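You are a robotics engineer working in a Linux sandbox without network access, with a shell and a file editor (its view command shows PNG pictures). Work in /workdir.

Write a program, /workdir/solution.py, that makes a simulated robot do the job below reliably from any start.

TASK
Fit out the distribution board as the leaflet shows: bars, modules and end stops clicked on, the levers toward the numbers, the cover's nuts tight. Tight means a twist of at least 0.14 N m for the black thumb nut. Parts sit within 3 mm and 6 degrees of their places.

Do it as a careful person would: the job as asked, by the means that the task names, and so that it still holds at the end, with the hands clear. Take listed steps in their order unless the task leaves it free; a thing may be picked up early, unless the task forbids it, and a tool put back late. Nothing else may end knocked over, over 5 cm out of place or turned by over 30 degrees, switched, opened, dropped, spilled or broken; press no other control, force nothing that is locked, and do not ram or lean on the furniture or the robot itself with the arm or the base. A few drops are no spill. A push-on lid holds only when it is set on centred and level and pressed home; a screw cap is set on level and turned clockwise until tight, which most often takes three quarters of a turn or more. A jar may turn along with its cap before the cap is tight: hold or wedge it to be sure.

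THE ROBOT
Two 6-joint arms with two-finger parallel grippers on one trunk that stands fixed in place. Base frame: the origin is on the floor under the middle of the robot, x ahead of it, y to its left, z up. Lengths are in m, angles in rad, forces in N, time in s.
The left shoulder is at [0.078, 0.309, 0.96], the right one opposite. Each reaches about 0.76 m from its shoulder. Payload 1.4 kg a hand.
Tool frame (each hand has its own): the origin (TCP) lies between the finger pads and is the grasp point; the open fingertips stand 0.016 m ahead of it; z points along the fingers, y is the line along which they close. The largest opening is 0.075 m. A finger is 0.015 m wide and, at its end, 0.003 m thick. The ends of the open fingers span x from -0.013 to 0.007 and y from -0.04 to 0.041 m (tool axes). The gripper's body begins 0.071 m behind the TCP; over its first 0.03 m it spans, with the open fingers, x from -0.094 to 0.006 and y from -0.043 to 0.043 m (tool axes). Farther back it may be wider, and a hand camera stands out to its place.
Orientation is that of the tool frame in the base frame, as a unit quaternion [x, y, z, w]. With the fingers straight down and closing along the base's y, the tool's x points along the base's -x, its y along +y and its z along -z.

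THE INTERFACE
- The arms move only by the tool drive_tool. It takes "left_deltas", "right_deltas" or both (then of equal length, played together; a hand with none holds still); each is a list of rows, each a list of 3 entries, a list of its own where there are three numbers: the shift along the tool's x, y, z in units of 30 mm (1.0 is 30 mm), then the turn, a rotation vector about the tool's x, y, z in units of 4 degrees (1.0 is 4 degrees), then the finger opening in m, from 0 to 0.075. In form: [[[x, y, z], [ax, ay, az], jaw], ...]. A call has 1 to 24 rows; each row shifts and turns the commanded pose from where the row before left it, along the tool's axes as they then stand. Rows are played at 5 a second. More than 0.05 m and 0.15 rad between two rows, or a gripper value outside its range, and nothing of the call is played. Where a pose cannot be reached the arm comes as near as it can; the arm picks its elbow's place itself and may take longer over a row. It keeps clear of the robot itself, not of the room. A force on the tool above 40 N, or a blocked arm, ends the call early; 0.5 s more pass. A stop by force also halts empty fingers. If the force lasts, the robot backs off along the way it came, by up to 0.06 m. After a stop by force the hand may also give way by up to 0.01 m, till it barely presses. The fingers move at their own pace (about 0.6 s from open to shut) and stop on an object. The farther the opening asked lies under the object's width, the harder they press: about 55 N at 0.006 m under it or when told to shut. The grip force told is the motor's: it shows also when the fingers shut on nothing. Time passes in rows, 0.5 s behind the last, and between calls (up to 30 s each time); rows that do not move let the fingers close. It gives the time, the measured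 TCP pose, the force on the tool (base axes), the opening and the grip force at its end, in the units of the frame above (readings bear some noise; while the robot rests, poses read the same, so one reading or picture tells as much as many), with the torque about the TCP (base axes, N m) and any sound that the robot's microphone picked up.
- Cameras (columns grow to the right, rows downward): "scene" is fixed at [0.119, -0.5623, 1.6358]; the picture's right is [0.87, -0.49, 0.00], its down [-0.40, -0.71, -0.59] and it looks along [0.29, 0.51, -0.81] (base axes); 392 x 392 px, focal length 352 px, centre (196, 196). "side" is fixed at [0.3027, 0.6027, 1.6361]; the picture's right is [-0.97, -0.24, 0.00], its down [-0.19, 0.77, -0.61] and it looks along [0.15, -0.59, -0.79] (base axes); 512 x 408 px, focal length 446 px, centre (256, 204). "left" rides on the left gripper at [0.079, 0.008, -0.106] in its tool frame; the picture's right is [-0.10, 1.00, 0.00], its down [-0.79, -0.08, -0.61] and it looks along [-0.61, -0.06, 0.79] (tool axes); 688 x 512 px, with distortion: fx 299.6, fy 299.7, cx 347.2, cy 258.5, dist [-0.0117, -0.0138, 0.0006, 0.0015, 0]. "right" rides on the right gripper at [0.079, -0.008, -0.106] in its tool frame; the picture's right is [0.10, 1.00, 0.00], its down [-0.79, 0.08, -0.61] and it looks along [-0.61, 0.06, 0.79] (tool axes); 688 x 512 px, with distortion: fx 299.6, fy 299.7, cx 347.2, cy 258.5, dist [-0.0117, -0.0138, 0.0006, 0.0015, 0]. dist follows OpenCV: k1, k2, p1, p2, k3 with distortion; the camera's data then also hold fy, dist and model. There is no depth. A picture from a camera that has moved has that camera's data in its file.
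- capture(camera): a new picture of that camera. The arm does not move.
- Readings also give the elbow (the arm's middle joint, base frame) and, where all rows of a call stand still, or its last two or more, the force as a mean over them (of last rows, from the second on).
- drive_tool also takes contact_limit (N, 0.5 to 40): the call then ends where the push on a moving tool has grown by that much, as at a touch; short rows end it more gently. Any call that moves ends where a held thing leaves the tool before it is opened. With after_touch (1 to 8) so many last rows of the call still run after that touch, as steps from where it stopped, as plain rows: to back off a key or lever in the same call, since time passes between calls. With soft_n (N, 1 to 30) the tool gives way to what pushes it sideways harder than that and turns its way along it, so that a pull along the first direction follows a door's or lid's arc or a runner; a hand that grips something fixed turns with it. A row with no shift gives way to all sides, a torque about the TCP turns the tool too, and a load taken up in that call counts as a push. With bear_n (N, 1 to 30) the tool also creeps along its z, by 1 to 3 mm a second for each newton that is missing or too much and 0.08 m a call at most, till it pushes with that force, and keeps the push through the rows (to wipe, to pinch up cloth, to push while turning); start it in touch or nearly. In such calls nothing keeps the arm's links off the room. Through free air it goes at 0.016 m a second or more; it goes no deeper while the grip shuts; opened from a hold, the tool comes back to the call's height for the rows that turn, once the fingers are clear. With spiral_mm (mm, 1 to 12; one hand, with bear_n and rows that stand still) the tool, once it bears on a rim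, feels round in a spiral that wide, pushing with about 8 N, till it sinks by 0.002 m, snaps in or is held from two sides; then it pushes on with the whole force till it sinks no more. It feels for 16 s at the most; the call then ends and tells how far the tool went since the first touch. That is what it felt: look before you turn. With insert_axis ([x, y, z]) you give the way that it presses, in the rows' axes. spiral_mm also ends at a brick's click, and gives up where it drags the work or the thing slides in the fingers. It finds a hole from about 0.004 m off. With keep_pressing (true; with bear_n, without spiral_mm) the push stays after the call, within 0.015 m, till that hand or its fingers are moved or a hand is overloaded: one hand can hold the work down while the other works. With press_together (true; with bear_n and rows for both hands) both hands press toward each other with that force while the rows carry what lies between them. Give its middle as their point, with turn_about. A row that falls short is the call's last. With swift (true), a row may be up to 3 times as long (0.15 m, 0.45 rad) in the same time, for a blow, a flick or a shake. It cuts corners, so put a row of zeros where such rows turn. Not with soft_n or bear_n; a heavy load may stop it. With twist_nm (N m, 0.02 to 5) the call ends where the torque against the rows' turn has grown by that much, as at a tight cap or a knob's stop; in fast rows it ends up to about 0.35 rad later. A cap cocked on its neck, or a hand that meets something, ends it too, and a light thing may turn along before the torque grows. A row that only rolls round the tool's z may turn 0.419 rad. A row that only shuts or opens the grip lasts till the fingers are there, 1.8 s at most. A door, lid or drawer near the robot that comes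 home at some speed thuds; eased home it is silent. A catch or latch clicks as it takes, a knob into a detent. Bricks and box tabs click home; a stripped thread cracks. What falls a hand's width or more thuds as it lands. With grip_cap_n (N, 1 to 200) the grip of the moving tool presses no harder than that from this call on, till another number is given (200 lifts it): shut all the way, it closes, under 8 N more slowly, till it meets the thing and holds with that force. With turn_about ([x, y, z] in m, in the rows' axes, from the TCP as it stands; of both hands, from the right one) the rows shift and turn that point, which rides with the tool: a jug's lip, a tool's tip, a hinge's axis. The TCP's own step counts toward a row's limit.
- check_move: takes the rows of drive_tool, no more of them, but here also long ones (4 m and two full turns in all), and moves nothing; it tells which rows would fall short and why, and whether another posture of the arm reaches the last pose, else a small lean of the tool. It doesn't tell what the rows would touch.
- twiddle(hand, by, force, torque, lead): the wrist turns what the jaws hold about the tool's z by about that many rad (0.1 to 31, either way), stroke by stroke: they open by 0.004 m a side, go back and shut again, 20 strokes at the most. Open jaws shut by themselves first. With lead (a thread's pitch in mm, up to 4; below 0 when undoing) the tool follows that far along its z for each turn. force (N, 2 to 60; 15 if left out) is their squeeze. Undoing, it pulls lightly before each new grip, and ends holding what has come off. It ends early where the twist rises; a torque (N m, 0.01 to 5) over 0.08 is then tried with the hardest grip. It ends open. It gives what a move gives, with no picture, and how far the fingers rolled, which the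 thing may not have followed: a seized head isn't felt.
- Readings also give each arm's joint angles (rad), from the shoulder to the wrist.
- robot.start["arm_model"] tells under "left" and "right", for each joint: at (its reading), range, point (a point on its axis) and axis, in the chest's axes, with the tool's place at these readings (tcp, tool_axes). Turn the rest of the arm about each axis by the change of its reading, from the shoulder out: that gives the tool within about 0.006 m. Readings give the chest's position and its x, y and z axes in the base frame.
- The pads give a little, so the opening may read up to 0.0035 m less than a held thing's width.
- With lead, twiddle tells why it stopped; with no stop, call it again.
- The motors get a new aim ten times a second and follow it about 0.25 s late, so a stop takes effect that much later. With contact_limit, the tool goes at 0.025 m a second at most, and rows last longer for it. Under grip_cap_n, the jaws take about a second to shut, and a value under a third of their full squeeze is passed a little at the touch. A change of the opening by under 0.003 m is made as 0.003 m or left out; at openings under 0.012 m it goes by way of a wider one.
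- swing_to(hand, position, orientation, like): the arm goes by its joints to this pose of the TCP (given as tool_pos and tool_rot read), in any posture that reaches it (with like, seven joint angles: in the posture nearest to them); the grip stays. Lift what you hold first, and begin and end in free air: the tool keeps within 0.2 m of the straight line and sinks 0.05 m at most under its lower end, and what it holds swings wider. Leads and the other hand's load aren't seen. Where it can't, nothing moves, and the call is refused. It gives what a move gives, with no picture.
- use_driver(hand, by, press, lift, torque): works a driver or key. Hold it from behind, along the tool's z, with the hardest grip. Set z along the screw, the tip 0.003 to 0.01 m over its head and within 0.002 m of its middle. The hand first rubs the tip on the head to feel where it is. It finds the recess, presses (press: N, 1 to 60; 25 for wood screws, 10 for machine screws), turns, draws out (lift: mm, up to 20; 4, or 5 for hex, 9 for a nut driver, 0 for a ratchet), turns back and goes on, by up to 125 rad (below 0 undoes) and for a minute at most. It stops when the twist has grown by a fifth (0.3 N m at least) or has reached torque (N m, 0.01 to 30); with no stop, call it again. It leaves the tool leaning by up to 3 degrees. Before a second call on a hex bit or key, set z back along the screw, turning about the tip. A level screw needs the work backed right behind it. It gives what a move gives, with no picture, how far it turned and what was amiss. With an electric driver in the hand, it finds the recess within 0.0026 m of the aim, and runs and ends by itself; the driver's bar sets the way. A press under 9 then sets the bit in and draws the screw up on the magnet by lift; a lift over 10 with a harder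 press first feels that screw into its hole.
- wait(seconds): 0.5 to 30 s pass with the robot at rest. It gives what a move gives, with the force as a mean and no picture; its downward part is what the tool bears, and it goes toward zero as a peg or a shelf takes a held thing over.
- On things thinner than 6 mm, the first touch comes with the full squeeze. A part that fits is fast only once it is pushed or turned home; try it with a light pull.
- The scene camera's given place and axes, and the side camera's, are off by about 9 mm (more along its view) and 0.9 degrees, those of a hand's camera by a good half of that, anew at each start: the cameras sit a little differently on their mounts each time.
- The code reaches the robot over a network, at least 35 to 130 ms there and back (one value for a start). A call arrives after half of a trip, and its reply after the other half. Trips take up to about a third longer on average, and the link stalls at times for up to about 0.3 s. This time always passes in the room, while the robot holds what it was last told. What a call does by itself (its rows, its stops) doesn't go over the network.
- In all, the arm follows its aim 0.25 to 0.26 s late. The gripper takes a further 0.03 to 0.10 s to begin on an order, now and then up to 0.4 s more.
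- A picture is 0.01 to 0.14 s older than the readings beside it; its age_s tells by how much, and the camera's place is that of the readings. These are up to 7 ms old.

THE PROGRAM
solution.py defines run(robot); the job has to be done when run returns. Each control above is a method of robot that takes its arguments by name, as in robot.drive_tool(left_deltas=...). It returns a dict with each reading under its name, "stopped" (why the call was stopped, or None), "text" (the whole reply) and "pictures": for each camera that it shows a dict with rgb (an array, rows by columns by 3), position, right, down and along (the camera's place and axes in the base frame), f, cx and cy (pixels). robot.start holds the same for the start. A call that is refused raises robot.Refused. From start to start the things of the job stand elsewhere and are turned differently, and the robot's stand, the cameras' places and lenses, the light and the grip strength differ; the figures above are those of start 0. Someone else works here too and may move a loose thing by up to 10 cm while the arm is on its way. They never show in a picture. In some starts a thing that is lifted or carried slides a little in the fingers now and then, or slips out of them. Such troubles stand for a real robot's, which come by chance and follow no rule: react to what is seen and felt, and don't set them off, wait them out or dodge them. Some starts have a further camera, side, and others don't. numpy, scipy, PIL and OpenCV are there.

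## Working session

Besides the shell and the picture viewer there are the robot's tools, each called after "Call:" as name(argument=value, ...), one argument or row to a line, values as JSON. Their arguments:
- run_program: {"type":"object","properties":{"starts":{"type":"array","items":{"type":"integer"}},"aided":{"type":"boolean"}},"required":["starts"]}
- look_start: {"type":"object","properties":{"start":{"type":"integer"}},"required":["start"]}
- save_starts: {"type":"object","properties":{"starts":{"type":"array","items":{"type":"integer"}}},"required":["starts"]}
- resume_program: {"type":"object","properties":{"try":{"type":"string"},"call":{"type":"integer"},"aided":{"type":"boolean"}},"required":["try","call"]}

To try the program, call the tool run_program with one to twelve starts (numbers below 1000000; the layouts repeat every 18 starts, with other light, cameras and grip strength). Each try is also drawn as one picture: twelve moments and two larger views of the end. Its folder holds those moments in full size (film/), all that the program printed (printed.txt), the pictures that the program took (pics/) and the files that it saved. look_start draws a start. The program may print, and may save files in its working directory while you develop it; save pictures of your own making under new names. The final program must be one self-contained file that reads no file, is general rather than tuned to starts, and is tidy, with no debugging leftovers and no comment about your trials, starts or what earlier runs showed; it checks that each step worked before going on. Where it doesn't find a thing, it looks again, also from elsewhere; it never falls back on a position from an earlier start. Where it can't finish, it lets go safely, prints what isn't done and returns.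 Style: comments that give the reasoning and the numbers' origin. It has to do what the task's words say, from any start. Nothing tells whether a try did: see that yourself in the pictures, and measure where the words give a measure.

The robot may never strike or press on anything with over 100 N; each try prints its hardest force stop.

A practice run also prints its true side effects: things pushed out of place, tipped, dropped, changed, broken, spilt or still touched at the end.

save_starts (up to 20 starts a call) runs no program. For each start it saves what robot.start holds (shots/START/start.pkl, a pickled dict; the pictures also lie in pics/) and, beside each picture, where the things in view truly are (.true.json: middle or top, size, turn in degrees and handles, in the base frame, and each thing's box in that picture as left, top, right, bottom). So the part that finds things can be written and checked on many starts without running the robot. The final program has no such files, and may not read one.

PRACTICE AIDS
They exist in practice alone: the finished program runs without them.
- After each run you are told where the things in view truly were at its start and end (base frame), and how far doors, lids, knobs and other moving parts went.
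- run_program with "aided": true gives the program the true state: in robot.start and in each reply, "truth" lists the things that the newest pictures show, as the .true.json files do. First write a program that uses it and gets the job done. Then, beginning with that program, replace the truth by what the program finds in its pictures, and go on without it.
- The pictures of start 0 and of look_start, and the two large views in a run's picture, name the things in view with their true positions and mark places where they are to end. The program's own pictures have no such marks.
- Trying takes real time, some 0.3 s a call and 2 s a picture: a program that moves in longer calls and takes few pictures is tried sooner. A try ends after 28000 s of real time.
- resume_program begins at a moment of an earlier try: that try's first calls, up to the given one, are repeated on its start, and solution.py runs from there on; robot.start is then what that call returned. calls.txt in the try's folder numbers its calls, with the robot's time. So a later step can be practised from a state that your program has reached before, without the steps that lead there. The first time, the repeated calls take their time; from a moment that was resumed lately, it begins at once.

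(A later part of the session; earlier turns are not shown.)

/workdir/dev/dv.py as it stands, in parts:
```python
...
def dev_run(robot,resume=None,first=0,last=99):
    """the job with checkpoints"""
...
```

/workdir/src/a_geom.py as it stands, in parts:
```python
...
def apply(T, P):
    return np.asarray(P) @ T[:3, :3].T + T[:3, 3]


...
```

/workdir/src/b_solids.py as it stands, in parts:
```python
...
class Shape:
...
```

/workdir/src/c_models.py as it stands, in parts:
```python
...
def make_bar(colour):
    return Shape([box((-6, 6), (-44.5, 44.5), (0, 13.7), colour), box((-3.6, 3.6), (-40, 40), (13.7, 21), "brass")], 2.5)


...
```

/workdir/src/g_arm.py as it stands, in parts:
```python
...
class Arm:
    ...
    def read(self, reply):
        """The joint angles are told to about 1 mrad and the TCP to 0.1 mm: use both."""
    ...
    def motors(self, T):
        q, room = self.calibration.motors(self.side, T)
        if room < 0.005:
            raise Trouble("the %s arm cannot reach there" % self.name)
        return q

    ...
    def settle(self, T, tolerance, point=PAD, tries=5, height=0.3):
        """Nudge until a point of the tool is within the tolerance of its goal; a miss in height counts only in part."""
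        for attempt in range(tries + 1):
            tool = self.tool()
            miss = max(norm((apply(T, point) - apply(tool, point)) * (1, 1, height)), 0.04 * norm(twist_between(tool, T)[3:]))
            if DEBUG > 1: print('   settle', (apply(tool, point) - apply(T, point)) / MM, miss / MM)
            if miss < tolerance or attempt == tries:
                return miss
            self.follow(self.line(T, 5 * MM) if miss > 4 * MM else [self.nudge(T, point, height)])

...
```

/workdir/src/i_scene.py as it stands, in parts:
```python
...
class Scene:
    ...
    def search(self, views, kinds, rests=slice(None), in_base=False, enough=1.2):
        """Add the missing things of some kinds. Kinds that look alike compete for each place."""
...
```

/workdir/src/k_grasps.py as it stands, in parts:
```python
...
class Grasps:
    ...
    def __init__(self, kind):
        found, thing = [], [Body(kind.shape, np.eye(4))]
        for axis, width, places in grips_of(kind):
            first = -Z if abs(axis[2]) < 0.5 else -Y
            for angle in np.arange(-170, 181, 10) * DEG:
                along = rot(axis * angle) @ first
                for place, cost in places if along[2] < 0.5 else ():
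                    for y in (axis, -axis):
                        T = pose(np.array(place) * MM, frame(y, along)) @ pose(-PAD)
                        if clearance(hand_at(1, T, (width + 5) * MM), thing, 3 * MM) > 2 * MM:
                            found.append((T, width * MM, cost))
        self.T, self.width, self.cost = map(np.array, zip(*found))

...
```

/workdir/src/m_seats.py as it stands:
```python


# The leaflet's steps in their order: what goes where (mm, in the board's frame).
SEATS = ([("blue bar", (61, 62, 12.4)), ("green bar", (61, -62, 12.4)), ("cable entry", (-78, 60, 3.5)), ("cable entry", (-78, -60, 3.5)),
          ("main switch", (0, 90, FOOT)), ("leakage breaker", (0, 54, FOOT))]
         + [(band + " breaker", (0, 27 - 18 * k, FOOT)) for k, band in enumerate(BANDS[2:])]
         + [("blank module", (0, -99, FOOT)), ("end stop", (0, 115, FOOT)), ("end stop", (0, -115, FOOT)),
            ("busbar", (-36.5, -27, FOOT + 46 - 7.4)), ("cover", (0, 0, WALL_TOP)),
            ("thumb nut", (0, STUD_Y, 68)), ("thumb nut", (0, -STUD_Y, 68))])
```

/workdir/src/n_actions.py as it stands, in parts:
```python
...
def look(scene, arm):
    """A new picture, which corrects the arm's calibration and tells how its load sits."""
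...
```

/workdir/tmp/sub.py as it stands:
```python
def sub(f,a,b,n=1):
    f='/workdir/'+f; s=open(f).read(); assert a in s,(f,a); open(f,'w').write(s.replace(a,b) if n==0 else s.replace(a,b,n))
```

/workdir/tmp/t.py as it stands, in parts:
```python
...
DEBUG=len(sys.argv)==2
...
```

View /workdir/tmp/a.png

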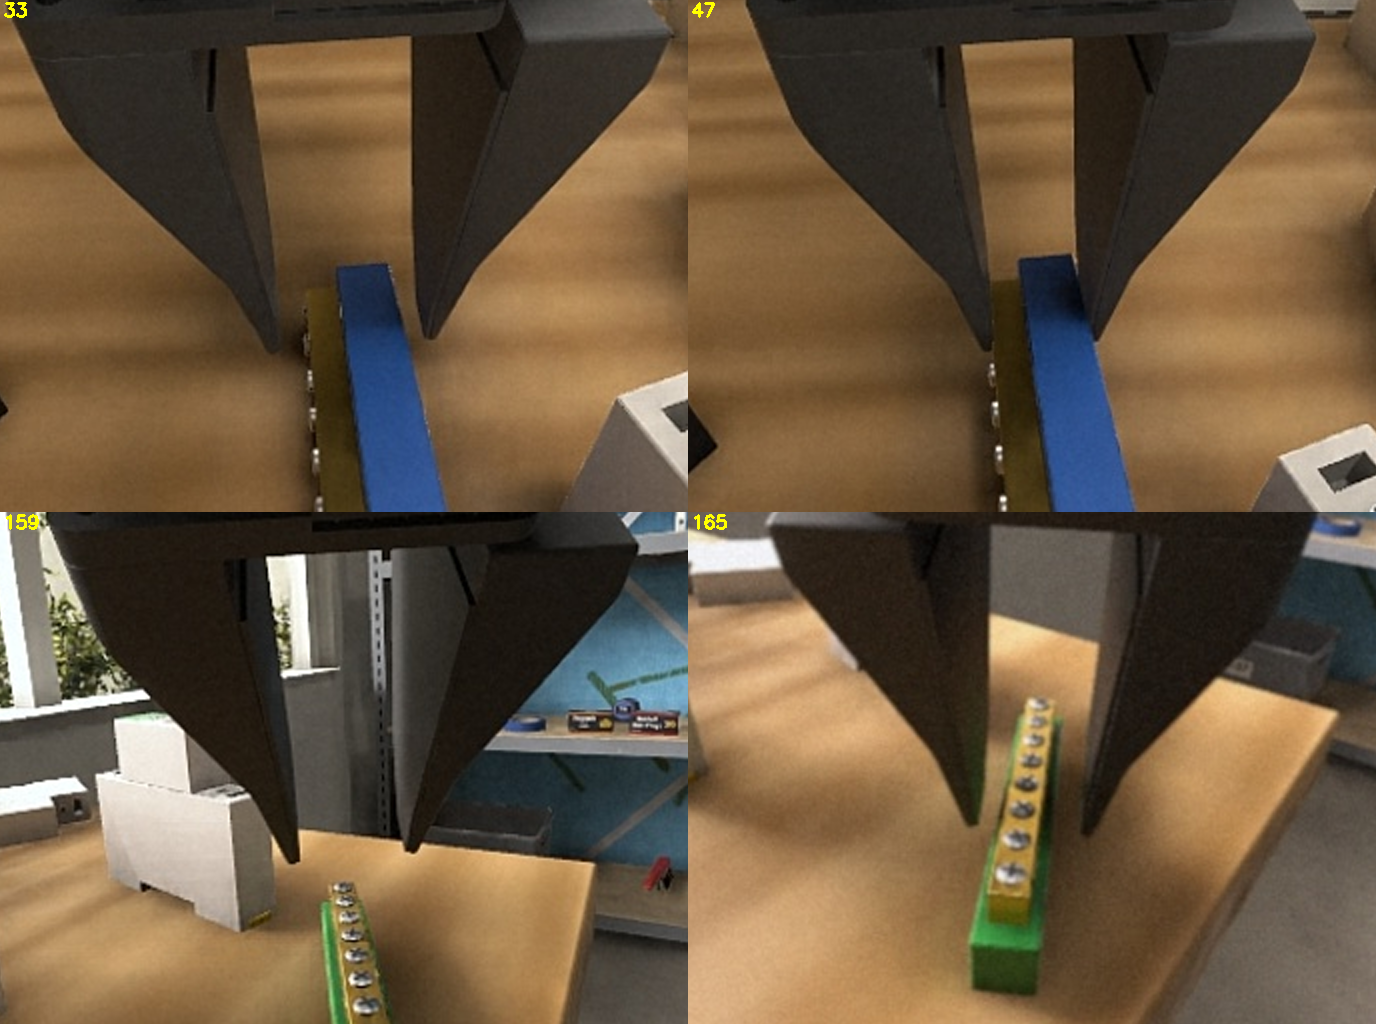

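```bash
cd /workdir; python - <<'E'
exec(open('tmp/sub.py').read())
sub('src/c_models.py','''    return Shape([box((-6, 6), (-44.5, 44.5), (0, 13.7), colour), box((-3.6, 3.6), (-40, 40), (13.7, 21), "brass")], 2.5)''',
'''    screws = [rod(0, y, 2.6, (21, 22.3), "steel", 6) for y in range(-35, 36, 10)]
    return Shape([box((-6, 6), (-44.3, 44.3), (0, 13.8), colour), box((-3.7, 3.7), (-39.7, 39.7), (13.8, 21), "brass")] + screws, 2.5)''')
sub('src/k_grasps.py','thing, 3 * MM) > 2 * MM','thing, 3 * MM) > 1.5 * MM')
sub('src/m_seats.py','12.4)','13)',0)
sub('src/g_arm.py',"            if DEBUG > 1: print('   settle', (apply(tool, point) - apply(T, point)) / MM, miss / MM)\n","            if DEBUG and (attempt == tries and miss > tolerance or DEBUG > 1): print('   settle', attempt, (apply(tool, point) - apply(T, point)) / MM, 'miss %.1f' % (miss / MM), 'room %.2f' % self.calibration.motors(self.side, T)[1], self.force)\n")
E
cat > dev/show_log.py <<'E'
"""python dev/show_log.py RUN [from-part [to-part]] [v]: a short form of the log"""
import sys,glob,re
a=sys.argv[1:]; v='v' in a; n=[int(x) for x in a[1:] if x.isdigit()]
for f in sorted(glob.glob('/workdir/runs/%s*/log.txt'%a[0])):
    k=-1; print('###',f.split('/')[3]); look=''
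    for l in open(f):
        l=l.rstrip()
        if l.startswith('====='): k=int(l.split()[1])
        if n and (k<n[0] or len(n)>1 and k>n[1]) or l.startswith('STATE'): continue
        if l.startswith('   [look'): look=l.split()[1]; continue
        if not v:
            if l.startswith(('   anchor','  ')) and not l.startswith(('   settle','   hover','   lowered','   pressed','   rests','   [call','  missing','   recons','  File','    ','   *')):
                m=re.search(r'edges ([\d.]+)/\d+ colours ([\d.]+)',l)
                if not m or float(m[1])+float(m[2])>1.05: continue
            if "'heard': 'snap'" in l: continue
        print(look.rjust(4),re.sub(r' +',' ',l).replace('[ ','[')[:190])
E
(cat dev/head.txt; cat <<'E'
lib.DEBUG=1
@logged
def run(robot): dev_run(robot,last=19)
E
) > solution.py; python -c "
import solution"; python tmp/t.py 0 5 2>&1 | tail -5
```

```text
0 34s bubar_:1.20 MISSING [] [-0.204 -0.38 ] [-135.161    1.386]
   scale 1.001 []
5 30s bubar_:1.32 MISSING [] [-0.204 -0.38 ] [-135.03    1.22]
   scale 1.001 []
```

Call:
run_program(
  starts=[0],
)

```text
start 0: the program ran to its end; ended at 2818 s after 1920 calls; force stops 1, the hardest at 40 N; side effects: board stop1 is still touched; picture: runs/031_start0/film.png
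truly, at the start (base frame, m): black cable entry middle [0.532, 0.367, 0.751], turned 145.0 degrees; black cable entry middle [0.541, -0.219, 0.751], turned 108.0 degrees; copper busbar middle [0.313, 0.073, 0.743], turned 101.0 degrees; board cover middle [0.676, -0.035, 0.771], turned -90.0 degrees; wide red main switch middle [0.365, 0.316, 0.758], turned -139.0 degrees; wide black leakage breaker middle [0.715, -0.26, 0.758], turned -85.0 degrees; yellow band breaker middle [0.575, 0.161, 0.778], turned -102.0 degrees; blue band breaker middle [0.343, 0.208, 0.778], turned -68.0 degrees; blue band breaker middle [0.594, -0.281, 0.778], turned -103.0 degrees; red band breaker middle [0.461, -0.242, 0.778], turned -87.0 degrees; green band breaker middle [0.472, 0.216, 0.778], turned -72.0 degrees; red band breaker middle [0.443, 0.141, 0.778], turned -90.0 degrees; green band breaker middle [0.424, -0.332, 0.778], turned -103.0 degrees; plain blank module middle [0.581, -0.366, 0.749], turned 35.0 degrees; grey end stop middle [0.691, 0.212, 0.745], turned -42.0 degrees; black thumb nut middle [0.381, 0.091, 0.747], turned 96.0 degrees
truly, at the end (base frame, m): black cable entry middle [0.407, 0.02, 0.755], turned 90.0 degrees; black cable entry middle [0.407, -0.1, 0.755], turned -90.0 degrees; copper busbar middle [0.313, 0.073, 0.743], turned 101.0 degrees; board cover middle [0.676, -0.035, 0.771], turned -90.0 degrees; wide red main switch middle [0.485, 0.05, 0.785], turned -90.0 degrees; wide black leakage breaker middle [0.485, 0.014, 0.785], turned -89.0 degrees; yellow band breaker middle [0.485, -0.013, 0.785], turned -89.0 degrees; blue band breaker middle [0.485, -0.031, 0.785], turned -89.0 degrees; blue band breaker middle [0.485, -0.049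, 0.785], turned -89.0 degrees; red band breaker middle [0.485, -0.067, 0.785], turned -89.0 degrees; green band breaker middle [0.485, -0.121, 0.785], turned -90.0 degrees; red band breaker middle [0.485, -0.103, 0.785], turned -89.0 degrees; green band breaker middle [0.485, -0.085, 0.785], turned -90.0 degrees; plain blank module middle [0.485, -0.139, 0.782], turned -90.0 degrees; grey end stop middle [0.485, 0.073, 0.767], turned 89.0 degrees; black thumb nut middle [0.381, 0.091, 0.747], turned 96.0 degrees
```

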